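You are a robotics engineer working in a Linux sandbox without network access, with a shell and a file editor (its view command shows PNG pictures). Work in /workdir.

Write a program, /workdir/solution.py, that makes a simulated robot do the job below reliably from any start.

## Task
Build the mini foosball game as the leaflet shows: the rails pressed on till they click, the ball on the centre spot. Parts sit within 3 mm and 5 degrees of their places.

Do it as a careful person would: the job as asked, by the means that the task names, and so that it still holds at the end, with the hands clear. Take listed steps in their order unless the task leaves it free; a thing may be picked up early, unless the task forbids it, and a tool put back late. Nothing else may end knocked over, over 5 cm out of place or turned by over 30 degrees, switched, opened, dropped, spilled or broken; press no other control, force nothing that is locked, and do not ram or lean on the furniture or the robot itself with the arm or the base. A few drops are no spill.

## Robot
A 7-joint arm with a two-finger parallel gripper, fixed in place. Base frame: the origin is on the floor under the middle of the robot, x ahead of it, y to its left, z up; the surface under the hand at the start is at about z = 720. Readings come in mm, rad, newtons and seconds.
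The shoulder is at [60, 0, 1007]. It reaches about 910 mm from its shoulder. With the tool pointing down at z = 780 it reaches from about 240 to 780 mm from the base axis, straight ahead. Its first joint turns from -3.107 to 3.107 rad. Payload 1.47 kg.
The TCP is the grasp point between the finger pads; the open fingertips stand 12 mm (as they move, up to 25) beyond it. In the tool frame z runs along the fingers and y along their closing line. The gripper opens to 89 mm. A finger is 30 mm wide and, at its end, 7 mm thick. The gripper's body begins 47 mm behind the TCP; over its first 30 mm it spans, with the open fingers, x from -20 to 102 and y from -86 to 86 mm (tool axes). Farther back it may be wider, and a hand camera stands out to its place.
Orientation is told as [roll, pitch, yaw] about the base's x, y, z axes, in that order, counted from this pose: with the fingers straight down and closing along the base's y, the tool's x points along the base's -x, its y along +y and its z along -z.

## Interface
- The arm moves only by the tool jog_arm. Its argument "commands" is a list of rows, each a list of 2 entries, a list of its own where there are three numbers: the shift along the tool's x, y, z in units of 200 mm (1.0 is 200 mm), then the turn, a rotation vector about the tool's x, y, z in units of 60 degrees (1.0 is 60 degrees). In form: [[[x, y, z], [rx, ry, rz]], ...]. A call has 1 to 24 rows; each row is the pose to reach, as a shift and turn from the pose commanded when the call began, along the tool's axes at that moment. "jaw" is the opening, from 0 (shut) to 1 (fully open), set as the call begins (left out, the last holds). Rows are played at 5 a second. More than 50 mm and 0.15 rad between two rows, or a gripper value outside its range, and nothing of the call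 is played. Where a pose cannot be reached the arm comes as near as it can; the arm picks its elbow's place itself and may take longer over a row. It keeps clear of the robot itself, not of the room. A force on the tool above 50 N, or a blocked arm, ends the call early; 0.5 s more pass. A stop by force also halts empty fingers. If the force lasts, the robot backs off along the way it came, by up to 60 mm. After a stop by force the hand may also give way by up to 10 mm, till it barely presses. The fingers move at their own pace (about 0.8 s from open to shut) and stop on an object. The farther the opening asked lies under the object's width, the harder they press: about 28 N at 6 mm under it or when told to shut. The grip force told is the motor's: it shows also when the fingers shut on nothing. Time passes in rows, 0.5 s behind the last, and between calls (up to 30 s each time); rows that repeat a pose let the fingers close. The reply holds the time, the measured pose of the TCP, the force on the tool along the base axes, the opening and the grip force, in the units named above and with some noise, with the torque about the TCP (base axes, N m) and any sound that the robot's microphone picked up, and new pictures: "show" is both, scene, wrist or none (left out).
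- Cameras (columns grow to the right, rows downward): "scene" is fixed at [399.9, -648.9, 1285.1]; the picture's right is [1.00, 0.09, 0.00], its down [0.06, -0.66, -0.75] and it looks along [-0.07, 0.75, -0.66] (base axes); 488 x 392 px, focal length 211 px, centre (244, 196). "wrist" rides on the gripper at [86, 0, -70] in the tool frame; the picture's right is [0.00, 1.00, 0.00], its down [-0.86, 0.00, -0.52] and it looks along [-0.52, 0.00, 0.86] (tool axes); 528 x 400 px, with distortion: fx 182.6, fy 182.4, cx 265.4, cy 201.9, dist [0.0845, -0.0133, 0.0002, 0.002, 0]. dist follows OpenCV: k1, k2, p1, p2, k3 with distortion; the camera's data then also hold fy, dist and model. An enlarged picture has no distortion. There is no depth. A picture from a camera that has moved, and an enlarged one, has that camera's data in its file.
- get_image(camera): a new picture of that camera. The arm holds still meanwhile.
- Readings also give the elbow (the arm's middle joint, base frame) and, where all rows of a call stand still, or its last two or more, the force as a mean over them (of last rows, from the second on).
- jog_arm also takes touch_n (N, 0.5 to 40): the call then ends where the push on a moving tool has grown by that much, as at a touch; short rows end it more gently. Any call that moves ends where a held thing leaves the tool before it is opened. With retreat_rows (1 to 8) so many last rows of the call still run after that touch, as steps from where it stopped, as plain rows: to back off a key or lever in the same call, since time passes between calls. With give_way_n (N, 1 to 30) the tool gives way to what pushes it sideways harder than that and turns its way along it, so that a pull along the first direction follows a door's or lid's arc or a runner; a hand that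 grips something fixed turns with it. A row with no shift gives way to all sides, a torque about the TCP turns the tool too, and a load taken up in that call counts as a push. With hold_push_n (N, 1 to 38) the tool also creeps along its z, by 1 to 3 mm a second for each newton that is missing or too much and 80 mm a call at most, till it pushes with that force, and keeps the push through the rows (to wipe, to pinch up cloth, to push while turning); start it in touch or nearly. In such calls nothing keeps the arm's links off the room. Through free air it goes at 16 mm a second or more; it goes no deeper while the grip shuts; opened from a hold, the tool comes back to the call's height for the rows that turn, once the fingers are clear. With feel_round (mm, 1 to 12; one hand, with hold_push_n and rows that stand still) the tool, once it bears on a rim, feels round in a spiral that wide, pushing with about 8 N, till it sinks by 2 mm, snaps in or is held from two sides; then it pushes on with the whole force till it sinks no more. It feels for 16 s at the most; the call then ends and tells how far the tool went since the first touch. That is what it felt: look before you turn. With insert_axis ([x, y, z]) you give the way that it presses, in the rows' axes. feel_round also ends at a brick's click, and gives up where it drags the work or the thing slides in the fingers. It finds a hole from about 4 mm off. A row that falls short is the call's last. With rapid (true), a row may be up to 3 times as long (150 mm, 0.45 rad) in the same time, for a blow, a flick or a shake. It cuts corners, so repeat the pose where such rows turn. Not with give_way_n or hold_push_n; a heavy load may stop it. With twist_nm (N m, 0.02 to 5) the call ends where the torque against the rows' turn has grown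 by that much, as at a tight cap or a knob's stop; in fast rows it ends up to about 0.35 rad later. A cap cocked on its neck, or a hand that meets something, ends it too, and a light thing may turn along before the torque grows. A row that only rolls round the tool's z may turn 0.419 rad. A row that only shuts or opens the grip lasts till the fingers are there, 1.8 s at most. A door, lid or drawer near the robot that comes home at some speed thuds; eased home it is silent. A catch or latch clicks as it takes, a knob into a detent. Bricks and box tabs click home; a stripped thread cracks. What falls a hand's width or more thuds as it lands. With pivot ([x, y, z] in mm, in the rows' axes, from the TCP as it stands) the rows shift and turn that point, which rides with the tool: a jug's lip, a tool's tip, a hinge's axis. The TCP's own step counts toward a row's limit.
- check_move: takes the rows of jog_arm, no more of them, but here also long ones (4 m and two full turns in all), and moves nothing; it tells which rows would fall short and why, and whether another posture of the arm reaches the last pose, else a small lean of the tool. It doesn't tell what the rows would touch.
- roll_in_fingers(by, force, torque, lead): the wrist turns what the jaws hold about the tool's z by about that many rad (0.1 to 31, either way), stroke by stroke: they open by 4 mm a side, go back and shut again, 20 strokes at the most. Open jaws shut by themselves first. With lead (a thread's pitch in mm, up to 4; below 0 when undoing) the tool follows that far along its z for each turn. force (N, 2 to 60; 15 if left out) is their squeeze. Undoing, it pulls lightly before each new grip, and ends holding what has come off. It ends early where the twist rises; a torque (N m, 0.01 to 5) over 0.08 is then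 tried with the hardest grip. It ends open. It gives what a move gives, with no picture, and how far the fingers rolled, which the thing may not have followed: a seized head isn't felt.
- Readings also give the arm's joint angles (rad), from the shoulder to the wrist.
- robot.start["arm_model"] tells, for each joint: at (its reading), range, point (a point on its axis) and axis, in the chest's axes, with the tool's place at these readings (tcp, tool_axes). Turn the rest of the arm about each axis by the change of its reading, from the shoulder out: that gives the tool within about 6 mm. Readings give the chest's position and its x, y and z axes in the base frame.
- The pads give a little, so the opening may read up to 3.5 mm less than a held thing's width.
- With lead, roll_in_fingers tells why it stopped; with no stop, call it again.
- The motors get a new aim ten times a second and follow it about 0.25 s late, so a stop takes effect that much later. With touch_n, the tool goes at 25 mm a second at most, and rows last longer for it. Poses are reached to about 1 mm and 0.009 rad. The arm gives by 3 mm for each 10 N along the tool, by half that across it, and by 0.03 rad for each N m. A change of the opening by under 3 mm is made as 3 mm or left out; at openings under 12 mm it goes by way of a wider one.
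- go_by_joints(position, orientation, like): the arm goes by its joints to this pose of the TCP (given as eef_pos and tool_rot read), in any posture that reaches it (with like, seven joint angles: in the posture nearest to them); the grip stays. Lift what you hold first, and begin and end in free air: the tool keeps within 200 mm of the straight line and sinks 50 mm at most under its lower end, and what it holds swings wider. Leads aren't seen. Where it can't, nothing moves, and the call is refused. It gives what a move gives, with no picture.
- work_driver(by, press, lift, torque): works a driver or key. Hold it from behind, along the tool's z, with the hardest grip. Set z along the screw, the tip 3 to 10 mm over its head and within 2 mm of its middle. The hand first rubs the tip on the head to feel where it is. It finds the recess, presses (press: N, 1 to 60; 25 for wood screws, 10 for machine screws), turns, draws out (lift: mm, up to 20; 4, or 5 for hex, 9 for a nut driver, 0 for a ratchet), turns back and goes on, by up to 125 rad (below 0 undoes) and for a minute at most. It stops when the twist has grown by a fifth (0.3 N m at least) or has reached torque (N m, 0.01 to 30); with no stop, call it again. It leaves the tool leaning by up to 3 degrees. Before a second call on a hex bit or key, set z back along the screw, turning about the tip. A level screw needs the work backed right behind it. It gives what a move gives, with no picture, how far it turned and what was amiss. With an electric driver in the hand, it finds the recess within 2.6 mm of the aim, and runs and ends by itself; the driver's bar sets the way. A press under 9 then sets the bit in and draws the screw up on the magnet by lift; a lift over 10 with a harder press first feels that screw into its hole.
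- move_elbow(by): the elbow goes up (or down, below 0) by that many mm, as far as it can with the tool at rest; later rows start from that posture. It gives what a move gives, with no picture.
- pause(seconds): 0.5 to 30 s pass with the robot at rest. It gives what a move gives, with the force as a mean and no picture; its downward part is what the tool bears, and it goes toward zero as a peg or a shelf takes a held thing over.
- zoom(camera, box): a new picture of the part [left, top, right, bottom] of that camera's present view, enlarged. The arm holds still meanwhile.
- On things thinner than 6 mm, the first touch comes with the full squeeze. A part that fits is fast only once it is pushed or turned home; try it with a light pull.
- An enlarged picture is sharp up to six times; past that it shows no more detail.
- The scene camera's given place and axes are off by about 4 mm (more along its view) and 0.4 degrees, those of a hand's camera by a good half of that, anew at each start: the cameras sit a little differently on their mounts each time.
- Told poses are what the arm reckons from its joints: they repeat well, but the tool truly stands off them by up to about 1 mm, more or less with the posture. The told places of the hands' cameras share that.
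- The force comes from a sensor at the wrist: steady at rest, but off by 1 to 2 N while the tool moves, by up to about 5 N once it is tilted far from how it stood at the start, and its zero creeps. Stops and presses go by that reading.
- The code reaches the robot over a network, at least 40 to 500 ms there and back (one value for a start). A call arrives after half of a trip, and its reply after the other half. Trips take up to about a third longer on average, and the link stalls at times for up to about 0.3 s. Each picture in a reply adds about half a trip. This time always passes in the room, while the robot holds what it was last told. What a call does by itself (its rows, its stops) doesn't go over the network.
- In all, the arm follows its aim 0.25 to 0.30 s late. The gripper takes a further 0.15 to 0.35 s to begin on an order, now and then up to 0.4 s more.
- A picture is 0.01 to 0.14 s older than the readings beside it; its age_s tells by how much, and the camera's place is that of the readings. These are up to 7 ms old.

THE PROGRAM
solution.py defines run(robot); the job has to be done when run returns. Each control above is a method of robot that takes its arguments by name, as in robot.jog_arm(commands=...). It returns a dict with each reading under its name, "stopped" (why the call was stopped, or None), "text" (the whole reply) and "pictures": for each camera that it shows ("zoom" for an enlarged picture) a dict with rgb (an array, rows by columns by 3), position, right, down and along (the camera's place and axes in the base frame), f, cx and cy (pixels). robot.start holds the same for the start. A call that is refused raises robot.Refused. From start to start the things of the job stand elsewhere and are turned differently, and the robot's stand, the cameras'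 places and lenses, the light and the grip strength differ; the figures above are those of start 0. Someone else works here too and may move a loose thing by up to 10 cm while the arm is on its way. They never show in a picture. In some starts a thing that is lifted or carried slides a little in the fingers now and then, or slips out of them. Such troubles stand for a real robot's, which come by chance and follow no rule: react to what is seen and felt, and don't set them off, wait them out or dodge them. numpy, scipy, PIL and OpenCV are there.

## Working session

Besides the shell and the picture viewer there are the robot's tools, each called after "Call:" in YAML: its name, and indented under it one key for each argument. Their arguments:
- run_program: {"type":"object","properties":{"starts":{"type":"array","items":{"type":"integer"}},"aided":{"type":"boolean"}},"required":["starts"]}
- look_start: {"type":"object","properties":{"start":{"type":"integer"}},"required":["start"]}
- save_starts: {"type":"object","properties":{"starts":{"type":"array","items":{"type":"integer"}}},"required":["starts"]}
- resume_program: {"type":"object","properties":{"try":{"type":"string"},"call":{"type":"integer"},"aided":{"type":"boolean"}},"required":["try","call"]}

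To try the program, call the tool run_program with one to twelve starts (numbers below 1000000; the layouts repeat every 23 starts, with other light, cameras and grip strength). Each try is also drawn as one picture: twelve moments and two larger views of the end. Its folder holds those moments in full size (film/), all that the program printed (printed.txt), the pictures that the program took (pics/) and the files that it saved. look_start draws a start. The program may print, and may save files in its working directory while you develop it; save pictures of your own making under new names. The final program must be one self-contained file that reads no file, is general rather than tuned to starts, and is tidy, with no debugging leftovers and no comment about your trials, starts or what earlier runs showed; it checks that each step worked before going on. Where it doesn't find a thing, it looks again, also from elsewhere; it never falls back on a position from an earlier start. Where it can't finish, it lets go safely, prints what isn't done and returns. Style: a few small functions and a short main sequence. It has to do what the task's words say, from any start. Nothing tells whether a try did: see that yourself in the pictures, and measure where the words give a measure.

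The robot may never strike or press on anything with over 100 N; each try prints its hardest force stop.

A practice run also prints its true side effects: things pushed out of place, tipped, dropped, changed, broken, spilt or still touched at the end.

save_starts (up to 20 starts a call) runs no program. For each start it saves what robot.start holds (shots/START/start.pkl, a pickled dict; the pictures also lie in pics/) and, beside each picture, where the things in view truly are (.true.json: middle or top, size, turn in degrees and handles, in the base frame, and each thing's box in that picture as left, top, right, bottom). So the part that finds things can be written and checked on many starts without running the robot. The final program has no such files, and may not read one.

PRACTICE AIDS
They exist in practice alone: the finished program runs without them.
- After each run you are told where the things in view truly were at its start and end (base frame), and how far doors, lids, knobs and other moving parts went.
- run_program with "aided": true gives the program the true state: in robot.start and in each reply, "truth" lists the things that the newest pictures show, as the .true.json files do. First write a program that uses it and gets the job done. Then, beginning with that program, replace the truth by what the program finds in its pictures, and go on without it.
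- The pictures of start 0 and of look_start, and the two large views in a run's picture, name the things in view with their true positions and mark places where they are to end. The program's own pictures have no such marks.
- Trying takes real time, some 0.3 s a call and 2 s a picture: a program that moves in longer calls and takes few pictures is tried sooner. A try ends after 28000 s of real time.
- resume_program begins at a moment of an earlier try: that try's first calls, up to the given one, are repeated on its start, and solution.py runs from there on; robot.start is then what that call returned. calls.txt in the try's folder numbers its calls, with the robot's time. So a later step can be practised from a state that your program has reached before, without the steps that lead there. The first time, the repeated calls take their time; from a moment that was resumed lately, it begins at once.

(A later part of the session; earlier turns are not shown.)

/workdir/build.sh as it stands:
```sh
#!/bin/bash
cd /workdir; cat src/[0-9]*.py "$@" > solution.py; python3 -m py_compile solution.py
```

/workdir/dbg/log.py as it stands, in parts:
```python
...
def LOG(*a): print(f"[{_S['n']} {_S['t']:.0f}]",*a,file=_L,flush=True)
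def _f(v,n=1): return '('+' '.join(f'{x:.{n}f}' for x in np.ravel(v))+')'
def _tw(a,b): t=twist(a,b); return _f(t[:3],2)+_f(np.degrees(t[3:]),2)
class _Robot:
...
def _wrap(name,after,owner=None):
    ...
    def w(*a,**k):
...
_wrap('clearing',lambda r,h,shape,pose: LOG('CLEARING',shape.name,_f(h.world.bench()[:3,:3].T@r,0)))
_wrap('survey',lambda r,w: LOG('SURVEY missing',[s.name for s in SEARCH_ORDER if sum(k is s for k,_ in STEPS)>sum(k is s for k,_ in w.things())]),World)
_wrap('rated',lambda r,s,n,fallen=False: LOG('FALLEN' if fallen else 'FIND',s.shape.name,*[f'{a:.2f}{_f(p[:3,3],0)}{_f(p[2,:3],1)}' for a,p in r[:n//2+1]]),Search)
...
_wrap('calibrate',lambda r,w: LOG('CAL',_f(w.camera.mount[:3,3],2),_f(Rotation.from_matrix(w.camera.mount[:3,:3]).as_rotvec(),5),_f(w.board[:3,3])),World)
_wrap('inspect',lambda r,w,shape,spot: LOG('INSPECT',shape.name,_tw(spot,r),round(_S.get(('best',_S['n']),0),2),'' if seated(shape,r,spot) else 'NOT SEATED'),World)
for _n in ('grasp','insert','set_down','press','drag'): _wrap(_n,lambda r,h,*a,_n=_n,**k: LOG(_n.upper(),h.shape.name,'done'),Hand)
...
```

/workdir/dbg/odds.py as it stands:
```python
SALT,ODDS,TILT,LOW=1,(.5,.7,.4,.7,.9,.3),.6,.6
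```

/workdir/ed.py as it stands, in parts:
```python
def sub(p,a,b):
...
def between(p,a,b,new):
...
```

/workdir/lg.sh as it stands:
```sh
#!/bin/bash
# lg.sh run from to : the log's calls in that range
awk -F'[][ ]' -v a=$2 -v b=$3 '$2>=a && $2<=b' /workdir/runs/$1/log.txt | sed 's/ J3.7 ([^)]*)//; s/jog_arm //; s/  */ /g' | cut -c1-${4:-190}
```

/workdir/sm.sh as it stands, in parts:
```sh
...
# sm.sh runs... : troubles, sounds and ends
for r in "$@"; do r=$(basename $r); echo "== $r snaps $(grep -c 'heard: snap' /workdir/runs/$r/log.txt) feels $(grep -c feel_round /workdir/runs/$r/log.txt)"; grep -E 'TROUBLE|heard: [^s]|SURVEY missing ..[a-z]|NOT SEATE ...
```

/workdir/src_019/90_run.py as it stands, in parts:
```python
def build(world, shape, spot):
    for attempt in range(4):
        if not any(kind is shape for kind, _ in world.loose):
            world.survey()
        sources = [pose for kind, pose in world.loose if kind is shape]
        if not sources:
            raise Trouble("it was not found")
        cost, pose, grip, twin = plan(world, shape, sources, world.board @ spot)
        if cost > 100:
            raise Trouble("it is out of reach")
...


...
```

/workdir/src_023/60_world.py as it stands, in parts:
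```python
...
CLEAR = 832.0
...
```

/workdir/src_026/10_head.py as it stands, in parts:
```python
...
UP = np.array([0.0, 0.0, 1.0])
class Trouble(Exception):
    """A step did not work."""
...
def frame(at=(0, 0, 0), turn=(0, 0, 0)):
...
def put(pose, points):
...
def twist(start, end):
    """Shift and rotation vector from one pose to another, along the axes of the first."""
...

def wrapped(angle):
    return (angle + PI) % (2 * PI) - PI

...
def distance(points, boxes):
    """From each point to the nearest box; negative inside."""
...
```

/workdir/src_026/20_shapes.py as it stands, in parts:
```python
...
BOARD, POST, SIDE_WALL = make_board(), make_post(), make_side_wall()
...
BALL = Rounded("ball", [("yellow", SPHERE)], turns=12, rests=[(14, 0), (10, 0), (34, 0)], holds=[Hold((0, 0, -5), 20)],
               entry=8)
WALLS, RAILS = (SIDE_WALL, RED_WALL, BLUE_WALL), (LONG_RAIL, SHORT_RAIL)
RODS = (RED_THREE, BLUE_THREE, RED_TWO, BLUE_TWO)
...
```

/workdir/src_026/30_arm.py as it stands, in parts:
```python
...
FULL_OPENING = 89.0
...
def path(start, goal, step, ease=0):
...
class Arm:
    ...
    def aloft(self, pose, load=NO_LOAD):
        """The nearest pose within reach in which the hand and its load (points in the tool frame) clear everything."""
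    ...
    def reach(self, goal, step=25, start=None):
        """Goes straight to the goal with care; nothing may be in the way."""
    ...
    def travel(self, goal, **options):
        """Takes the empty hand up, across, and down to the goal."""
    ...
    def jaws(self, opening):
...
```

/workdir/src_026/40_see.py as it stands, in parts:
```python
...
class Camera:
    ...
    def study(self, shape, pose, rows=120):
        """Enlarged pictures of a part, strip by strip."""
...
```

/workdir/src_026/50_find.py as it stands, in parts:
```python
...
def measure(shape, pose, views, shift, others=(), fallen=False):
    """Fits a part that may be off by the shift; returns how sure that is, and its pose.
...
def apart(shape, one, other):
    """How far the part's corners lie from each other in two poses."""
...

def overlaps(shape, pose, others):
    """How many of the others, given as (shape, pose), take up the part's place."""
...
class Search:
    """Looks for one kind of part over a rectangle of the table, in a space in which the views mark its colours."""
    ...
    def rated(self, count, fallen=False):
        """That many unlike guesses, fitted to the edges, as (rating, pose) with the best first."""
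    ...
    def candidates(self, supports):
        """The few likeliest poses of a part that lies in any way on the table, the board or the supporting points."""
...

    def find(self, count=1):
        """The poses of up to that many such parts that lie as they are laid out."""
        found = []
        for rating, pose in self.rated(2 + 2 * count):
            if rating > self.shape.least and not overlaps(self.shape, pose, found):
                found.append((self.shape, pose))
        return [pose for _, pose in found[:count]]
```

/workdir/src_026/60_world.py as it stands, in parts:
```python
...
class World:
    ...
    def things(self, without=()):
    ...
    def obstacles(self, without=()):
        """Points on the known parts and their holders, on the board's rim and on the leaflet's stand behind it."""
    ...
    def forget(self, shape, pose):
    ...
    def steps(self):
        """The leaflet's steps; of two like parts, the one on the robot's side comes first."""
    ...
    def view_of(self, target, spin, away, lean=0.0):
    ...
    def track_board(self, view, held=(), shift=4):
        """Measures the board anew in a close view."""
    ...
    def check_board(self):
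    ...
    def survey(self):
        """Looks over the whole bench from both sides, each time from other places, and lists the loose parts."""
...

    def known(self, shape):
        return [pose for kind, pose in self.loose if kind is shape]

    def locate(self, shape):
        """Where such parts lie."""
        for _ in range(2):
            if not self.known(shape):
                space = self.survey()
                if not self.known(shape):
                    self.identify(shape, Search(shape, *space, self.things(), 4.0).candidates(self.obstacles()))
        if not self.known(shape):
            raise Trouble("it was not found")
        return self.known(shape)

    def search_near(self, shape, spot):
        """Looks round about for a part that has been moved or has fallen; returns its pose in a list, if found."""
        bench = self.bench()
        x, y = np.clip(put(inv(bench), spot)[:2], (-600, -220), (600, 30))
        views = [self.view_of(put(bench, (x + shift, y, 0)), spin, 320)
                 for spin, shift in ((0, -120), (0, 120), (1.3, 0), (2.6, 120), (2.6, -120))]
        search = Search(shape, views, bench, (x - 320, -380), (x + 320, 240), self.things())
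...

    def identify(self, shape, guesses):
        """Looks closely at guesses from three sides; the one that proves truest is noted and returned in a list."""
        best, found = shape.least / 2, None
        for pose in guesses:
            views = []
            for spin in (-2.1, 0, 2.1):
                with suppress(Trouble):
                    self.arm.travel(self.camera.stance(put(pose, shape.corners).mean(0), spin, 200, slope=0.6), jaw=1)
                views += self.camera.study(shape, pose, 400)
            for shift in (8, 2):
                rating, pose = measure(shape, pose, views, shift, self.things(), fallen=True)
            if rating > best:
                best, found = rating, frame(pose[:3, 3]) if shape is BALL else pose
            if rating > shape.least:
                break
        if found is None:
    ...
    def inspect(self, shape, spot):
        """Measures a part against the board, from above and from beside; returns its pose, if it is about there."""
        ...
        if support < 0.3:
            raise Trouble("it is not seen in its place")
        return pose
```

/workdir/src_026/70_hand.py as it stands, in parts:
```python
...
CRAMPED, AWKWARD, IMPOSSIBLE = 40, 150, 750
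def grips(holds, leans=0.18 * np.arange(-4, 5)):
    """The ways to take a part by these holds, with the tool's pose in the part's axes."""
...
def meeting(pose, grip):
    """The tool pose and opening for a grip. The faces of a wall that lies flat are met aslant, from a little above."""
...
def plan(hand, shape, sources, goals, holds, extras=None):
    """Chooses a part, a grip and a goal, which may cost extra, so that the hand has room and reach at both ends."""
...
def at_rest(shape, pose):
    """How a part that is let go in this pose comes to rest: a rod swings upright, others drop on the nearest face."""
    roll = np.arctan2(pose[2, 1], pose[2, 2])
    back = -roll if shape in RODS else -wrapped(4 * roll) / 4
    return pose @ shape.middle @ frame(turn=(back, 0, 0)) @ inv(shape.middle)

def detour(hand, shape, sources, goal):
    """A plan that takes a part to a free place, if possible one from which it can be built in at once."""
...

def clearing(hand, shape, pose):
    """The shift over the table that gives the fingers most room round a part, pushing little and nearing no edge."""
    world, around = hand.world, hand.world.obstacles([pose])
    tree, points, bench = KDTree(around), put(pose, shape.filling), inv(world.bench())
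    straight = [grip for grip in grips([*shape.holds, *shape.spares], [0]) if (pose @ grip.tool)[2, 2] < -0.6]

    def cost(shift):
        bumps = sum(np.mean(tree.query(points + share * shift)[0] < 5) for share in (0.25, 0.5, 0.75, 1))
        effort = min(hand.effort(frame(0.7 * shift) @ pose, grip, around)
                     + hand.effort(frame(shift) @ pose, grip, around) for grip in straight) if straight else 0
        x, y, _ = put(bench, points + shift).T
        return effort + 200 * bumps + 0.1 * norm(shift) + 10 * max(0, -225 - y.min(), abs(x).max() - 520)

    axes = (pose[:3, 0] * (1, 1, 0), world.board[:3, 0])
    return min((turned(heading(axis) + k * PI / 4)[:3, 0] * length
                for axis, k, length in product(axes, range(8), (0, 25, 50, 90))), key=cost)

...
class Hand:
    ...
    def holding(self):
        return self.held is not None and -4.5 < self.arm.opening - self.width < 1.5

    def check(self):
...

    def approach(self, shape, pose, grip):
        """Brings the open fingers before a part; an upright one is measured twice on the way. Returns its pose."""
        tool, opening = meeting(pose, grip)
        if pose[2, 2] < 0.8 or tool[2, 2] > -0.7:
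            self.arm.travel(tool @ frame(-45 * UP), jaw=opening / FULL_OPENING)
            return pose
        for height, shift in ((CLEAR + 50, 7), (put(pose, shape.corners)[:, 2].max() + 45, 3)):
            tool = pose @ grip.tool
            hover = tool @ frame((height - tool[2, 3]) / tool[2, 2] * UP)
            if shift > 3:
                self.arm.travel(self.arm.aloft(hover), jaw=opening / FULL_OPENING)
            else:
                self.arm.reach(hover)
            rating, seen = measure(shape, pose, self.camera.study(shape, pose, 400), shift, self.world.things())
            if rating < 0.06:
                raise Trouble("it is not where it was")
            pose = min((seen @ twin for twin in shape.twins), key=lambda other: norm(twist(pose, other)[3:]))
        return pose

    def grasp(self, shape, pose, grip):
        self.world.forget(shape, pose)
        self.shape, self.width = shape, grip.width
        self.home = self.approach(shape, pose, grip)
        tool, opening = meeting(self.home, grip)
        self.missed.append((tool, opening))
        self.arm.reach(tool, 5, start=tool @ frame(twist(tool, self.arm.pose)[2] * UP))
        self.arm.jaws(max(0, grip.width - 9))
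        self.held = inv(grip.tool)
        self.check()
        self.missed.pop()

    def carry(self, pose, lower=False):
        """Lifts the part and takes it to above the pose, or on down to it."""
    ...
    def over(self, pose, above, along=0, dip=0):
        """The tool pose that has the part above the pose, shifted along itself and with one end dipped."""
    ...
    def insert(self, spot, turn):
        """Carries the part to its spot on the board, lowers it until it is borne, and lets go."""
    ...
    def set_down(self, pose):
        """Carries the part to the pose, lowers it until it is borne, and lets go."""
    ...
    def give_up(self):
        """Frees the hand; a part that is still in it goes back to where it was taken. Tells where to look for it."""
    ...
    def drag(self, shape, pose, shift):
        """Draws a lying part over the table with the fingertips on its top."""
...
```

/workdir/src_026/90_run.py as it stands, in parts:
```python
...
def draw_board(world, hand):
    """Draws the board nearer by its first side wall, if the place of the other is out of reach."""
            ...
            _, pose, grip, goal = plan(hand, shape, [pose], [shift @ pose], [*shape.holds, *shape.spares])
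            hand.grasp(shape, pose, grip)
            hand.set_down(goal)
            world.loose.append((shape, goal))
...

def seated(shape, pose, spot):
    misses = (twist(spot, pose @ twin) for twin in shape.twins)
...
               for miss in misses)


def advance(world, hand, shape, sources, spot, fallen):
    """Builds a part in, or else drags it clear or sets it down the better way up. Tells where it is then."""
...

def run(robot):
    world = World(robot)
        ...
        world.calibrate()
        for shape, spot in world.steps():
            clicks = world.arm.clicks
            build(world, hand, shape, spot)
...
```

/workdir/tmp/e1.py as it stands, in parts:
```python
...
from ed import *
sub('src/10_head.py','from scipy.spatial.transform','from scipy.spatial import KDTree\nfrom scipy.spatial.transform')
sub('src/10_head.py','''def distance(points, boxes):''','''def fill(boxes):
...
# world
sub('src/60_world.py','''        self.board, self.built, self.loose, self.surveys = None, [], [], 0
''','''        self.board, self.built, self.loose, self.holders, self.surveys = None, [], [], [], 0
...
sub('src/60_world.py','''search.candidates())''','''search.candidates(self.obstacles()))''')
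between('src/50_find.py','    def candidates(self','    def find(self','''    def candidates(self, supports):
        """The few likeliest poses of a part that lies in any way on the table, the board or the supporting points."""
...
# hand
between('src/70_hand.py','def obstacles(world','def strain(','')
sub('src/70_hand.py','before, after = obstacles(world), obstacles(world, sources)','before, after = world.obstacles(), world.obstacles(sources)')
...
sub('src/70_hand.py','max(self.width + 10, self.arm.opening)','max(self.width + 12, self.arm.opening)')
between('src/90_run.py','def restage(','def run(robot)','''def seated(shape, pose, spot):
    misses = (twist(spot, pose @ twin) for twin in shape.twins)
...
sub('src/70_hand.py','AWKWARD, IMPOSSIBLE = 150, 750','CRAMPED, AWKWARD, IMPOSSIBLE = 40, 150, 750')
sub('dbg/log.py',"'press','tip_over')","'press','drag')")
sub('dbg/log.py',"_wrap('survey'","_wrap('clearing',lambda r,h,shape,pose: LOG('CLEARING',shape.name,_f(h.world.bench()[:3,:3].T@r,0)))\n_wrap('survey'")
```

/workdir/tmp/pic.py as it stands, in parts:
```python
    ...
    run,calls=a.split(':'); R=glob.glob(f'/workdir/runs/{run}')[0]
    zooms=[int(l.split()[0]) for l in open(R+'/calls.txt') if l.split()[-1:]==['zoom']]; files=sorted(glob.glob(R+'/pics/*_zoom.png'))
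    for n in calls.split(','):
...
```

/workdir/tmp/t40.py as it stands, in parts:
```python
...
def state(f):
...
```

View /workdir/tmp/o.png

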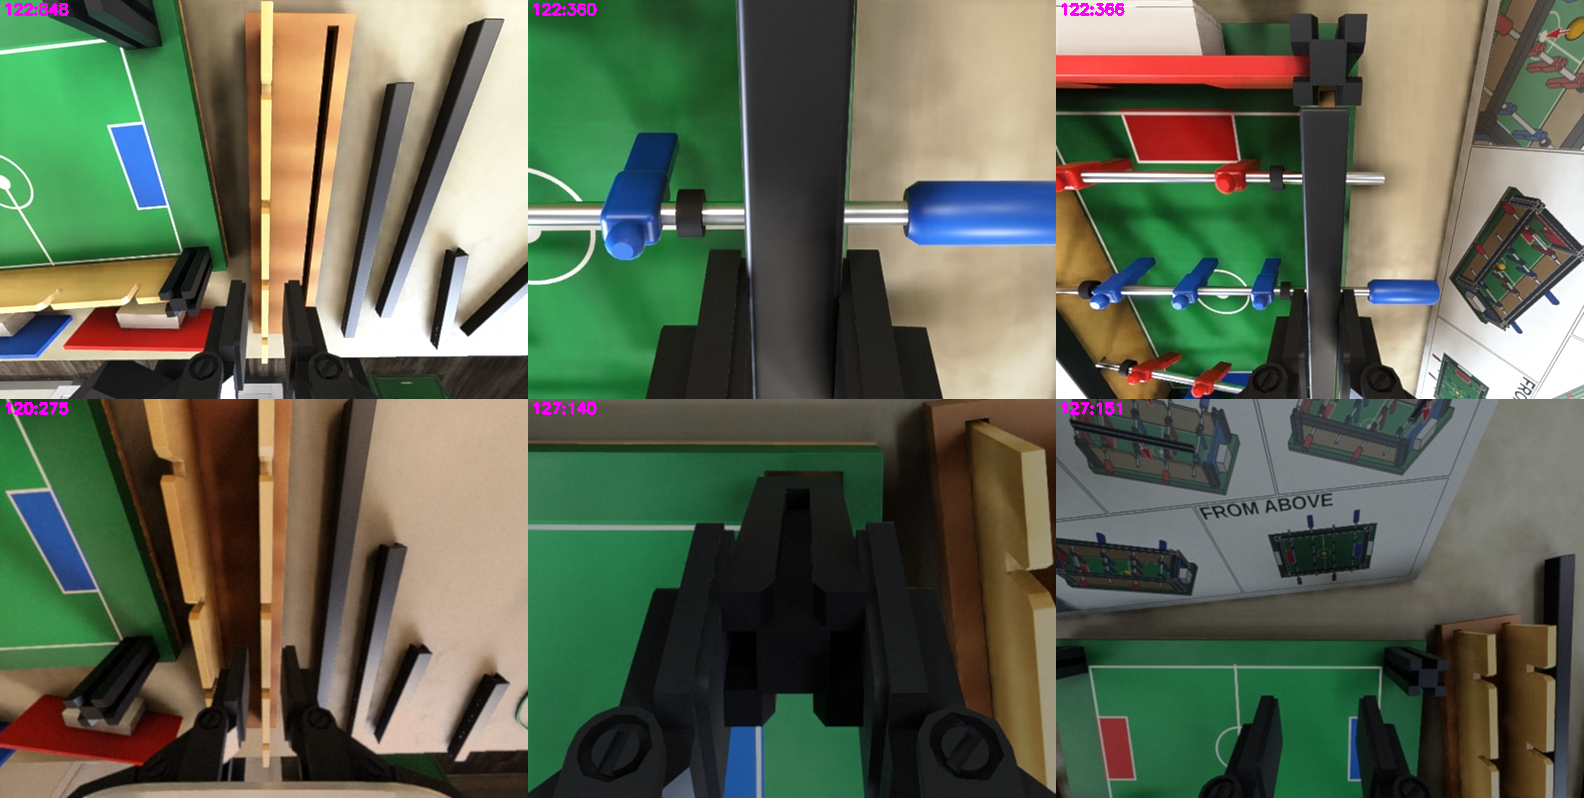

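```bash
cd /workdir && sed -i "s#files=sorted(glob.glob(R+'/pics/\*_zoom.png'))#files=sorted(glob.glob(R+'/pics/*_zoom.png'),key=lambda f:int(f.split('/')[-1].split('_')[0]))#" tmp/pic.py; python3 tmp/pic.py 1 026_start122:360,363,366,848,611,720; ./lg.sh 026_start122 366 373 200 | grep -v ' fit \|measure\|FIND\|FALLEN' | tail -9;  ./lg.sh 026_start122 614 632 200 | grep -v ' fit \|measure\|FIND\|FALLEN' | tail -14
```

```text
[366 762] PLAN red 3-player rod 8 (190.8 482.4 758.4) up (-0.19 0.71 0.67) grip (39.3 0.0 15.2) 22 lean 46 10 spin -0.64 0.06 to (35 0 67) (0 0 1)
[367 775] . 2 (151.9 453.6 926.1) (-0.1 -0.1 14.9) F (0.0 -0.3 0.5) T (0.05 -0.02 -0.02) w 89.0 
[368 777] . go_by_joints 0 (152.0 453.3 977.5) (-0.1 -0.1 15.0) F (-0.3 -0.3 0.3) T (0.05 -0.06 -0.03) w 89.0 
[369 783] . 24 {'jaw': np.float64(0.25)} (138.5 448.2 923.1) (11.0 -22.6 -71.5) F (-0.7 0.3 0.8) T (0.00 -0.07 -0.02) w 22.4 
[370 788] . 21 {'jaw': np.float64(0.25)} (132.0 480.5 878.0) (45.8 3.9 -137.0) F (-0.6 0.6 0.7) T (-0.01 -0.02 -0.04) w 22.4 
[371 792] . 4 {'touch_n': 5} (133.8 479.2 792.0) (45.8 3.9 -137.0) F (-0.6 0.4 1.0) T (0.02 0.00 -0.01) w 22.4 
[372 795] . 10 {'touch_n': 5} (156.0 458.9 761.4) (45.6 4.3 -137.5) F (-0.4 1.1 0.6) T (-0.01 -0.03 -0.06) w 22.4 
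[373 797] . 3 {'jaw': 0.01} (156.1 458.8 761.7) (45.7 4.2 -137.1) F (0.3 0.8 2.1) T (-0.09 0.02 -0.08) w 11.5 
[373 797] TROUBLE in grasp it is not in the fingers
[614 1834] TRUE (194 462 745)y-50t51
[614 1834] PLAN red 3-player rod 35 (199.0 482.3 756.3) up (-0.18 0.77 0.62) grip (-5.2 0.0 16.7) 22 lean 50 21 spin -0.66 0.05 to (35 0 67) (0 0 1)
[615 1853] . 24 {'jaw': np.float64(0.25)} (156.2 443.7 881.0) (4.6 -25.3 -67.7) F (-0.6 1.1 0.0) T (-0.15 -0.10 -0.03) w 22.4 
[616 1858] . 23 {'jaw': np.float64(0.25)} (170.6 521.4 880.2) (50.3 -2.8 -143.7) F (-1.0 1.9 0.3) T (-0.15 -0.09 -0.04) w 22.4 
[617 1862] . 4 {'touch_n': 5} (171.8 521.7 795.9) (50.3 -2.9 -143.7) F (-1.2 1.6 0.5) T (-0.09 -0.10 -0.01) w 22.4 
[618 1865] . 10 {'touch_n': 5} (191.0 492.4 768.2) (50.3 -2.9 -143.7) F (-0.9 1.8 0.5) T (-0.14 -0.09 -0.04) w 22.4 
[619 1867] . 3 {'jaw': 0.01} (190.8 492.9 769.1) (50.4 -2.8 -143.8) F (-1.0 1.5 3.0) T (-0.10 -0.15 -0.05) w 10.2 
[619 1867] GRASP red 3-player rod done
[620 1872] . 24 (428.9 379.5 882.9) (-0.2 -20.6 -131.3) F (-1.3 1.7 -0.9) T (-0.17 -0.18 0.07) w 9.9 
[621 1874] . 2 (428.4 379.5 851.2) (-0.5 -20.6 -131.2) F (-0.5 0.7 -0.9) T (-0.08 -0.11 0.02) w 9.9 
[625 1876] . 3 {'touch_n': 5} (427.6 378.7 833.5) (0.2 -19.3 -131.2) F (-0.5 1.1 -1.2) T (-0.15 -0.10 0.04) w 9.9 
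[630 1880] . 5 {'touch_n': 4} (427.5 381.1 829.5) (-0.1 -19.3 -130.8) F (-0.8 0.8 -1.5) T (-0.12 -0.13 0.03) w 9.9 
[631 1882] . 5 {'touch_n': 4} (427.2 380.6 829.3) (-0.1 -19.4 -131.3) F (-0.4 0.7 -1.2) T (-0.10 -0.07 0.02) w 9.9 
[632 1884] . 5 {'touch_n': 4} (427.1 380.6 830.2) (0.1 -19.3 -131.2) F (-0.4 0.9 -1.1) T (-0.11 -0.09 0.03) w 9.9 
```

View /workdir/tmp/o.png

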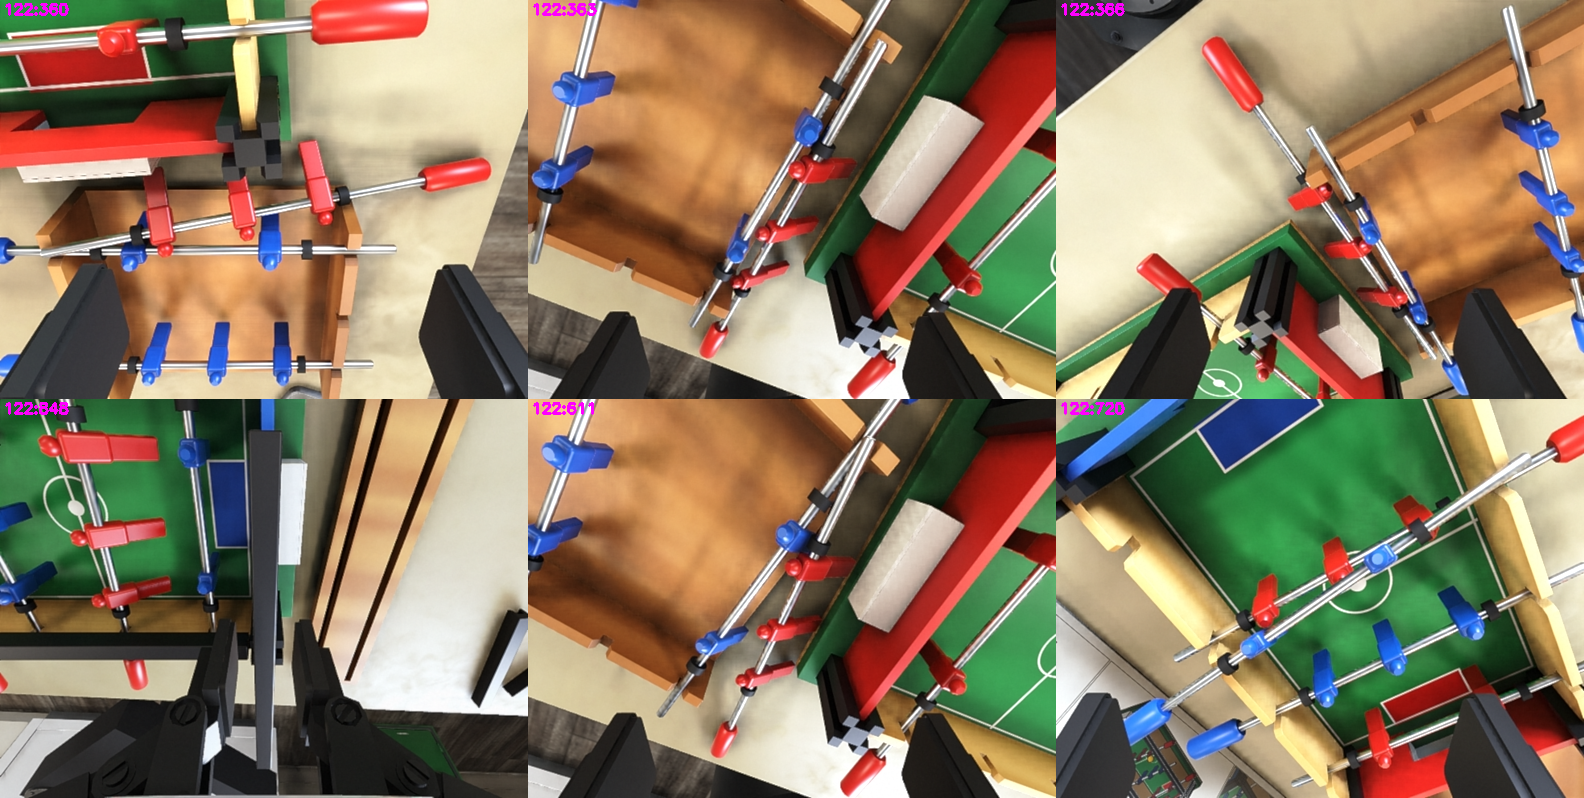

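```bash
cd /workdir && ./lg.sh 026_start124 657 714 175 | grep -v 'measure\|FIND\|FALLEN\|fit board\|TRUE' | awk '/ fit /{k=$1; last=$0; next} {if(last)print last; last=""; print}' | head -50
```

```text
[657 1453] fit long rail 3 (-0.98 -0.01 -0.02)(-0.02 0.01 -0.00) 0.65
[657 1453] IDENTIFY long rail 3 (445.8 76.2 812.8)(0.01 -0.00 1.00)
[657 1453] PLAN long rail 0 (445.8 76.2 812.8) up (-0.01 0.00 1.00) grip (48.0 0.0 27.5) 26 lean 1 0 spin -0.05 0.92 to (0 -87 76) (0 0 1)
[658 1462] . 24 {'jaw': np.float64(0.29)} (485.2 85.7 890.2) (-0.5 -0.5 -156.0) F (0.0 -0.2 0.2) T (0.04 0.01 0.01) w 26.0 
[659 1464] . 6 {'jaw': np.float64(0.29)} (493.4 82.2 881.9) (-0.4 -0.5 -172.2) F (-0.2 -0.2 0.1) T (0.06 -0.01 0.01) w 26.0 
[660 1464] fit long rail 1 (5.25 0.07 0.00)(0.00 0.00 -0.04) 0.66
[661 1466] . 1 {'touch_n': 5} (499.3 82.7 875.0) (-0.4 -0.5 -172.6) F (0.1 0.1 0.3) T (0.01 0.02 0.01) w 26.0 
[662 1466] fit long rail 1 (3.00 -0.18 -0.00)(0.00 0.00 0.10) 0.67
[663 1468] . 9 {'touch_n': 5} (501.9 83.3 839.9) (0.3 -0.4 -172.1) F (0.1 0.1 0.2) T (0.01 0.03 0.00) w 26.0 
[664 1470] . 3 {'jaw': 0.06} (502.1 83.4 840.1) (0.3 -0.4 -172.1) F (0.2 0.1 0.5) T (0.03 0.04 0.01) w 14.0 
[664 1470] GRASP long rail done
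[665 1475] . 22 (417.5 266.8 864.8) (-0.2 0.2 -90.6) F (-0.1 0.0 0.0) T (0.06 -0.02 0.00) w 14.0 
[668 1475] fit long rail 3 (1.47 -0.01 -2.53)(0.00 -0.88 -0.07) 0.61
[669 1477] . 3 {'touch_n': 5} (418.0 264.5 848.3) (0.3 1.1 -90.6) F (-0.4 0.6 -0.1) T (-0.02 -0.04 0.01) w 14.0 
[673 1477] fit long rail 3 (0.97 0.08 -2.95)(0.00 -0.07 -0.03) 0.65
[674 1479] . 5 {'touch_n': 4} (416.7 263.2 846.1) (-0.3 -1.2 -90.5) F (0.0 -0.1 -0.2) T (0.06 0.01 0.01) w 14.0 
[675 1481] . 5 {'touch_n': 4} (417.8 263.0 846.5) (0.2 -0.6 -90.2) F (0.0 -0.1 -0.1) T (0.08 0.02 0.01) w 14.0 
[676 1483] . 5 {'touch_n': 4} (417.0 263.7 845.8) (-0.1 -1.1 -90.4) F (0.0 0.0 0.0) T (0.06 0.01 0.01) w 14.0 
[677 1485] . 5 {'touch_n': 4} (417.1 262.7 845.9) (0.1 -1.3 -90.7) F (-0.1 -0.2 -0.1) T (0.08 -0.01 0.00) w 14.0 
[678 1489] . 20 {'touch_n': 4} (417.6 263.4 835.3) (0.0 0.3 -90.6) F (-0.2 1.1 3.2) T (-0.48 0.03 -0.01) w 14.0 
[679 1491] . 3 (417.4 262.2 858.9) (0.0 1.4 -90.5) F (0.0 -0.1 -0.2) T (0.06 0.01 0.00) w 14.0 
[682 1491] fit long rail 3 (0.89 -0.38 -9.16)(0.00 0.45 0.01) 0.62
[683 1492] . 2 {'touch_n': 5} (417.5 262.7 847.1) (0.0 1.4 -90.6) F (-0.2 -0.2 -0.1) T (0.08 -0.02 0.01) w 14.0 
[687 1492] fit long rail 3 (0.06 -0.25 -0.76)(-0.00 0.01 0.03) 0.6
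[688 1495] . 5 {'touch_n': 4} (417.6 263.2 847.1) (0.0 -1.6 -90.1) F (0.1 -0.1 0.0) T (0.08 0.02 0.01) w 14.0 
[689 1497] . 5 {'touch_n': 4} (417.9 262.8 847.2) (-0.2 -1.4 -90.8) F (0.0 -0.1 -0.1) T (0.07 0.01 0.01) w 14.0 
[690 1499] . 5 {'touch_n': 4} (417.6 262.3 847.4) (0.0 -0.9 -90.8) F (0.2 -0.2 0.0) T (0.09 0.03 0.01) w 14.0 
[691 1501] . 5 {'touch_n': 4} (418.4 262.0 847.5) (0.0 -1.3 -90.3) F (0.1 0.0 0.0) T (0.07 0.02 0.02) w 14.0 
[692 1505] . 20 {'touch_n': 4} (417.8 262.9 835.4) (0.3 0.3 -90.5) F (0.0 0.7 2.5) T (-0.38 0.03 0.02) w 14.0 
[693 1506] . 3 (418.1 262.7 861.3) (0.2 1.0 -90.5) F (0.0 -0.3 -0.2) T (0.11 0.01 0.01) w 14.0 
[696 1506] fit long rail 3 (0.48 -0.04 -9.76)(-0.00 0.04 0.01) 0.63
[697 1508] . 2 {'touch_n': 5} (417.8 261.8 847.7) (-0.2 0.9 -90.5) F (-0.2 -0.3 0.2) T (0.11 -0.02 0.01) w 14.0 
[701 1508] fit long rail 3 (0.55 -0.31 -8.06)(-0.00 0.10 0.01) 0.58
[702 1511] . 5 {'touch_n': 4} (418.6 262.0 848.7) (-0.1 -0.8 -90.6) F (0.2 0.0 0.0) T (0.07 0.03 0.01) w 14.0 
[703 1513] . 5 {'touch_n': 4} (418.2 261.6 848.5) (-0.1 -1.6 -90.7) F (-0.2 0.0 0.1) T (0.06 -0.02 0.01) w 14.0 
[704 1514] . 5 {'touch_n': 4} (418.4 261.8 848.1) (0.3 -0.7 -90.5) F (0.1 0.2 -0.2) T (0.04 0.03 0.01) w 14.0 
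[705 1516] . 5 {'touch_n': 4} (418.3 262.0 848.9) (-0.3 -1.1 -90.5) F (-0.2 0.0 -0.1) T (0.07 -0.02 0.01) w 14.0 
[706 1521] . 20 {'touch_n': 4} (418.7 260.9 835.9) (0.4 0.6 -90.4) F (0.1 0.0 0.1) T (0.06 0.00 0.04) w 14.0 
[707 1522] . 3 {'touch_n': 6} (418.5 262.0 829.0) (-0.1 0.0 -90.4) F (-0.2 0.2 2.0) T (-0.29 0.03 0.01) w 14.0 stopped in row 3: TOUCH
[708 1524] . 3 {'jaw': 0.29} (418.5 261.8 829.1) (-0.3 0.7 -90.4) F (0.1 0.2 0.4) T (0.00 0.01 0.02) w 26.4 
[709 1526] . 6 (418.0 261.7 863.4) (-0.2 0.7 -90.4) F (-0.1 0.2 0.2) T (0.01 -0.03 0.02) w 26.4 
[710 1527] . 1 (418.2 261.1 882.1) (-0.2 0.7 -90.4) F (0.0 -0.1 0.4) T (0.03 0.00 0.02) w 26.4 
[710 1527] INSERT long rail done
[711 1528] . 1 (418.1 261.4 882.3) (-0.3 0.7 -90.4) F (0.3 0.1 0.2) T (0.02 0.04 0.02) w 26.4 
[713 1529] . 3 (488.4 261.0 882.2) (-0.4 0.7 -90.4) F (0.1 0.2 0.2) T (0.00 0.00 0.01) w 26.4 
[714 1529] INSPECT long rail (-0.76 0.67 6.55)(0.07 -3.65 0.37) 0.95 NOT SEATED
```

```bash
cd /workdir && cat > tmp/e2.py <<'EOF'
import sys; sys.path.insert(0,'/workdir')
from ed import *
sub('src/10_head.py','''def wrapped(angle)''','''def upright(pose):
    return pose[2, 2] > 0.97


def wrapped(angle)''')
# finder
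between('src/50_find.py','    def find(self',None,'''    def find(self, count=1):
        """The poses of up to that many such parts: as they are laid out, or else fallen."""
        found = []
        for fallen in (False, True) if self.shape.spares else (False,):
            for rating, pose in self.rated(2 + 2 * count, fallen) if len(found) < count else ():
                if rating > self.shape.least and not overlaps(self.shape, pose, found):
                    found.append((self.shape, pose))
        return [pose for _, pose in found[:count]]


''')
between('src/60_world.py','    def known(self','    def identify(self','''    def known(self, shape):
        return [pose for kind, pose in self.loose if kind is shape]

    def locate(self, shape):
        """Finds a part of which none is known to stand: where one was seen lying, or else on the whole bench."""
        for attempt in range(3):
            space = attempt and self.survey()
            guesses = self.known(shape)
            for pose in guesses[:1]:
                self.forget(shape, pose)
            if space and not guesses:
                guesses = Search(shape, *space, self.things(), 4.0).candidates(self.obstacles())
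            if self.identify(shape, guesses):
                return self.known(shape)[-1:]
        raise Trouble("it was not found")

    def review(self, shape, pose, views):
        """Notes where a loose part is now, which may have been pushed or knocked over."""
        self.forget(shape, pose)
        rating, seen = measure(shape, pose, views, 8, self.things(), not upright(pose))
        found = [seen]
        if rating < 1.3 * shape.least:
            found = Search(shape, views, pose, (-200, -200), (200, 200), self.things()).find() or [pose]
        self.loose.append((shape, found[0]))

    def search_near(self, shape, spot):
        """Looks round about for a part that has been moved or has fallen; returns its pose in a list, if found."""
        bench = self.bench()
        x, y = np.clip(put(inv(bench), spot)[:2], (-600, -220), (600, 30))
        views = [self.view_of(put(bench, (x + shift, y, 0)), spin, 320)
                 for spin, shift in ((0, -120), (0, 120), (1.3, 0), (2.6, 120), (2.6, -120))]
        for kind, pose in self.loose:
            if norm((put(pose, kind.filling) - spot)[:, :2], axis=1).min() < 160:
                self.review(kind, pose, views)
        search = Search(shape, views, bench, (x - 320, -380), (x + 320, 240), self.things())
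        return self.identify(shape, search.candidates(self.obstacles()))

''')
sub('src/60_world.py','''            raise Trouble("it is not seen in its place")
        return pose
''','''            raise Trouble("it is not seen in its place")
        return self.board @ pose

    def strays(self):
        """The steps of those rods that have been pulled out of their notches again; they no longer count as built."""
        views = [self.view_of(self.board[:3, 3], spin, 220) for spin in (1.5, 0)]
        self.track_board(views[-1])
        rods = [(shape, spot) for shape, spot in self.built if shape in RODS]
        self.built = [(shape, spot) for shape, spot in self.built if shape not in RODS]
        fits = [measure(shape, self.board @ spot, views, 3, self.things()) for shape, spot in rods]
        sound = [rating > shape.least and seated(shape, pose, self.board @ spot)
                 for (shape, spot), (rating, pose) in zip(rods, fits)]
        self.built += [step for step, good in zip(rods, sound) if good]
        return [step for step, good in zip(rods, sound) if not good]
''')
between('src/90_run.py','def seated(','def advance(','')
sub('src/50_find.py','def overlaps(','''def seated(shape, pose, spot):
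    misses = (twist(spot, pose @ twin) for twin in shape.twins)
    return any(norm(miss[:2]) < 2.2 and abs(miss[2]) < 2.8 and (shape is BALL or norm(miss[3:]) < 0.08)
               for miss in misses)


def overlaps(''')
# hand
sub('src/70_hand.py','''    roll = np.arctan2(pose[2, 1], pose[2, 2])
    back = -roll if shape in RODS else -wrapped(4 * roll) / 4
''','''    roll = np.arctan2(pose[2, 1], pose[2, 2])
    back = -roll if shape in RODS else -wrapped(4 * roll) / 4 if shape in RAILS else 0
''')
sub('src/70_hand.py','a rod swings upright, others drop on the nearest face.','a rod swings upright, a rail drops on a face.')
between('src/70_hand.py','def clearing(','    axes = (pose','''def clearing(hand, shape, pose):
    """The shift over the table that gives the fingers most room round a part, pushing nothing and nearing no edge."""
    world, around = hand.world, hand.world.obstacles([pose])
    near = put(inv(pose), around)
    near = near[(distance(near, shape.boxes) > 2) & (distance(near, shape.boxes) < 95)]
    straight = [grip for grip in grips([*shape.holds, *shape.spares], [0]) if (pose @ grip.tool)[2, 2] < -0.6]

    def cost(shift):
        gaps = [distance(near - share * shift @ pose[:3, :3], shape.boxes) for share in np.linspace(0, 1, 12)]
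        effort = min(hand.effort(frame(0.7 * shift) @ pose, grip, around)
                     + hand.effort(frame(shift) @ pose, grip, around) for grip in straight) if straight else 0
        x, y, _ = put(inv(world.bench()) @ frame(shift) @ pose, shape.corners).T
        brink = max(0, -235 - y.min(), abs(x).max() - 520)
        return effort + 150 * np.sum(np.min(gaps, 0) < 1) ** 0.5 + 0.1 * norm(shift) + 10 * brink

''')
sub('src/70_hand.py','self.width < 1.5','self.width < 3.5')
between('src/70_hand.py','    def approach(self','    def carry(self','''    def approach(self, shape, pose, grip):
        """Brings the open fingers over a standing part, measuring it twice on the way; returns its pose."""
        for height, shift in ((CLEAR + 50, 7), (put(pose, shape.corners)[:, 2].max() + 45, 3)):
            tool = pose @ grip.tool
            hover = tool @ frame((height - tool[2, 3]) / tool[2, 2] * UP)
            if shift > 3:
                self.arm.travel(self.arm.aloft(hover), jaw=grip.opening / FULL_OPENING)
            else:
                self.arm.reach(hover)
            rating, seen = measure(shape, pose, self.camera.study(shape, pose, 400), shift, self.world.things())
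            if rating < (0.06 if shift > 3 else 0.03):
                raise Trouble("it is not where it was")
            pose = min((seen @ twin for twin in shape.twins), key=lambda other: norm(twist(pose, other)[3:]))
        return pose

    def grasp(self, shape, pose, grip, sure=False):
        """Takes a part; unless its pose is sure, having just been measured from all sides, it is looked at first."""
        self.world.forget(shape, pose)
        self.shape, self.width = shape, grip.width
        self.home = pose if sure else self.approach(shape, pose, grip)
        tool, opening = meeting(self.home, grip)
        self.missed.append((tool, opening))
        if sure:
            self.arm.travel(tool @ frame(-45 * UP), jaw=opening / FULL_OPENING)
        self.arm.reach(tool, 5, start=tool @ frame(twist(tool, self.arm.pose)[2] * UP))
        self.arm.jaws(max(0, grip.width - 9))
        self.held = inv(grip.tool)
        self.check()
        self.missed.pop()

''')
between('src/90_run.py','def advance(','def run(robot)','''def advance(world, hand, shape, spot, found):
    """Builds a part in, or else drags it clear or sets it down the better way up. Tells where it is then."""
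    sources = found or list(filter(upright, world.known(shape)))
    way = plan(hand, shape, sources, [world.board @ spot], shape.holds)
    other = detour(hand, shape, sources, world.board @ spot) if way.cost > AWKWARD else way
    best, pose = min(way, other, key=lambda entry: entry.cost), sources[0]
    if found and (not upright(pose) or shape in RAILS):
        if best.pose is None or hand.effort(best.pose, best.grip, world.obstacles()) > CRAMPED:
            shift = clearing(hand, shape, pose)
            if shift.any():
                hand.drag(shape, pose, shift)
                return frame(shift) @ pose
    if best.cost > IMPOSSIBLE:
        raise Trouble("the hand cannot get at it")
    hand.grasp(shape, best.pose, best.grip, bool(found))
    if best is way:
        hand.insert(inv(world.board) @ way.goal, 0.03 if found else 0.005)
        return world.inspect(shape, spot)
    hand.set_down(best.goal)
    return at_rest(shape, best.goal)


def build(world, hand, shape, spot):
    """Brings one part to its spot. Whenever a check fails, the part is found anew and taken again."""
    found, reason = [], "it does not sit right"
    for _ in range(16):
        if not found and not any(map(upright, world.known(shape))):
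            found = world.locate(shape)
        if found and seated(shape, found[0], world.board @ spot):
            world.forget(shape, found[0])
            return world.built.append((shape, spot))
        try:
            hand.shape = shape
            if shape is SIDE_WALL and world.built[-1][0] is SIDE_WALL:
                draw_board(world, hand)
            pose = advance(world, hand, shape, spot, found)
            if seated(shape, pose, world.board @ spot):
                return world.built.append((shape, spot))
            found = world.identify(shape, [pose]) or world.search_near(shape, pose[:3, 3])
        except Trouble as trouble:
            reason, last_seen = trouble, hand.give_up()
            world.check_board()
            found = world.search_near(hand.shape, last_seen)
            found = found if hand.shape is shape else []
    raise Trouble(reason)


''')
sub('src/90_run.py','''        for shape, spot in world.steps():
''','''        world.survey()
        for shape, spot in world.steps():
            if shape in RAILS and world.built[-1][0] in RODS:
                for step in world.strays():
                    build(world, hand, *step)
''')
sub('dbg/log.py',"_tw(spot,r),round(_S.get(('best',_S['n']),0),2),'' if seated(shape,r,spot)","_tw(w.board@spot,r),round(_S.get(('best',_S['n']),0),2),'' if seated(shape,r,w.board@spot)")
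sub('dbg/log.py',"_wrap('survey'","_wrap('strays',lambda r,w: LOG('STRAYS',[s.name for s,_ in r]),World)\n_wrap('review',lambda r,w,shape,pose,v: apart(shape,pose,w.loose[-1][1])>6 and LOG('REVIEW',shape.name,_f(pose[:3,3],0),_f(w.loose[-1][1][:3,3],0),_f(w.loose[-1][1][2,:3],1)),World)\n_wrap('survey'")
EOF
python3 tmp/e2.py; sed -i 's/DRAG|CLEARING/DRAG|CLEARING|REVIEW|STRAYS/' sm.sh sm2.sh; ./build.sh; cd tmp; python3 t40.py ../runs/026_start125/near00*.pkl ../runs/026_start125/near0130.pkl ../runs/026_start120/near0165.pkl ../runs/026_start126/near0{161,204}.pkl ../runs/026_start122/near0{366,500}.pkl ../runs/025_start112/near0604.pkl ../runs/025_start119/near0{289,548}.pkl 2>&1 | cut -c1-200
```

```text
start125/near0085 corner post at [  20 -192   12] yaw -165 up [ 1. -0.  0.] inf/541 eff 440 L42,41 x19 to [-42   0] DRAG [-48 -13] -> 113 t 9
start125/near0130 corner post at [ -15 -155   13] yaw -160 up [ 1. -0.  0.] inf/26 eff 20 L19,69 x19 to [0 0] t 4
start120/near0165 corner post at [ 167 -186   12] yaw -128 up [1. 0. 0.] inf/168 eff 68 L10,10 x17 to [42  0] DRAG [-35  35] -> 109 t 8
start126/near0161 corner post at [ -78 -179   12] yaw -72 up [1. 0. 0.] inf/637 eff 537 L0,0 x15 to [42  0] DRAG [-23 -45] -> 84 t 8
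start126/near0204 corner post at [   8 -159   12] yaw 92 up [ 1. -0.  0.] inf/91 eff 10 L10,80 x17 to [0 0] t 4
start122/near0366 red 3-player rod at [-211  -74   38] yaw -88 up [-0.2  0.7  0.7] 3/3 eff 2 L48,0 x42 to [35  0] t 0
start122/near0500 red 3-player rod at [-219  -69   36] yaw -82 up [-0.2  0.8  0.6] 21/21 eff 21 L51,0 x42 to [35  0] t 0
start112/near0604 blue goal wall at [-118 -145    3] yaw 178 up [-0.  1.  0.] inf/606 eff 598 L0,0 x-52 to [177   0] DRAG [-18 -17] -> 11 t 6
start119/near0289 corner post at [  71 -134   12] yaw -168 up [ 1. -0.  0.] inf/686 eff 586 L21,21 x19 to [-42   0] DRAG [-90   0] -> 45 t 9
start119/near0548 side wall at [  12 -149    4] yaw -174 up [ 0. -1. -0.] inf/298 eff 289 L10,10 x62 to [-177    0] DRAG [-90  -9] -> 15 t 18
```

```bash
cd /workdir && python3 - <<'EOF'
from ed import *
sub('src/90_run.py','''            hand.grasp(shape, pose, grip)
            hand.set_down(goal)''','''            hand.grasp(shape, pose, grip, not upright(pose))
            hand.set_down(goal)''')
EOF
./build.sh; cat > tmp/t41.py <<'EOF'
from t40 import *
for f in sys.argv[1:]:
    d,sh,vs,w,spot=state(f); w.loose=w.loose[:len(w.loose)-len(d['found'])]; t0=time.time(); out=[]
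    for kind,pose in w.loose:
        if norm((put(pose,kind.filling)-d['spot'])[:,:2],axis=1).min()<160:
            r=measure(kind,pose,vs[:5],8,w.things([pose]),not upright(pose))[0]
            w.review(kind,pose,vs[:5]); q=w.loose[-1][1]; out.append(f"{kind.name[-9:]} {r:.2f} {apart(kind,pose,q):.0f}"+('' if upright(q) else 'L'))
    print(f[-21:-4],round(time.time()-t0),' | '.join(out))
EOF
cd tmp; python3 t41.py ../runs/026_start125/near0{085,130}.pkl ../runs/026_start126/near0{161,204,331,701}.pkl ../runs/026_start122/near0{219,366,614}.pkl ../runs/025_start116/near0101.pkl ../runs/025_start119/near0548.pkl ../runs/026_start121/near0{253,333,564}.pkl
```

```text
start125/near0085 5 goal wall 0.48 4 | goal wall 0.51 1 | rner post 0.39 1 | rner post 0.53 1
start125/near0130 9 goal wall 0.03 36 | goal wall 0.18 18 | rner post 0.49 1 | rner post 0.50 1
start126/near0161 1 goal wall 0.52 0 | goal wall 0.58 10
start126/near0204 9 goal wall 0.51 0 | goal wall 0.03 50L
start126/near0331 10 side wall 0.38 1 | goal wall 0.53 1 | long rail 0.67 0 | long rail 0.03 0
start126/near0701 1 long rail 0.51 1 | hort rail 0.58 0
start122/near0219 1 goal wall 0.46 1 | long rail 0.58 0 | long rail 0.53 0
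start122/near0366 1 layer rod 0.54 1
start122/near0614 9 layer rod -0.02 30 | layer rod 0.11 23
start116/near0101 16 goal wall -0.00 103L | layer rod 0.39 1 | layer rod 0.50 1 | rner post 0.13 27 | rner post 0.34 9
start119/near0548 13 goal wall 0.01 102L | goal wall 0.04 100L
start121/near0253 0 long rail 0.54 0
start121/near0333 1 goal wall 0.35 0
start121/near0564 1 long rail 0.50 0 | hort rail 0.51 0 | hort rail 0.40 0
```

```bash
cd /workdir && echo 'SALT,ODDS,TILT,LOW=2,(.6,.6,.4,1,.8,.3),.5,.75' > dbg/odds.py; ./build.sh dbg/log.py dbg/drop.py dbg/odds.py; rm -rf src_027; cp -r src src_027
```

```text
(no output)
```

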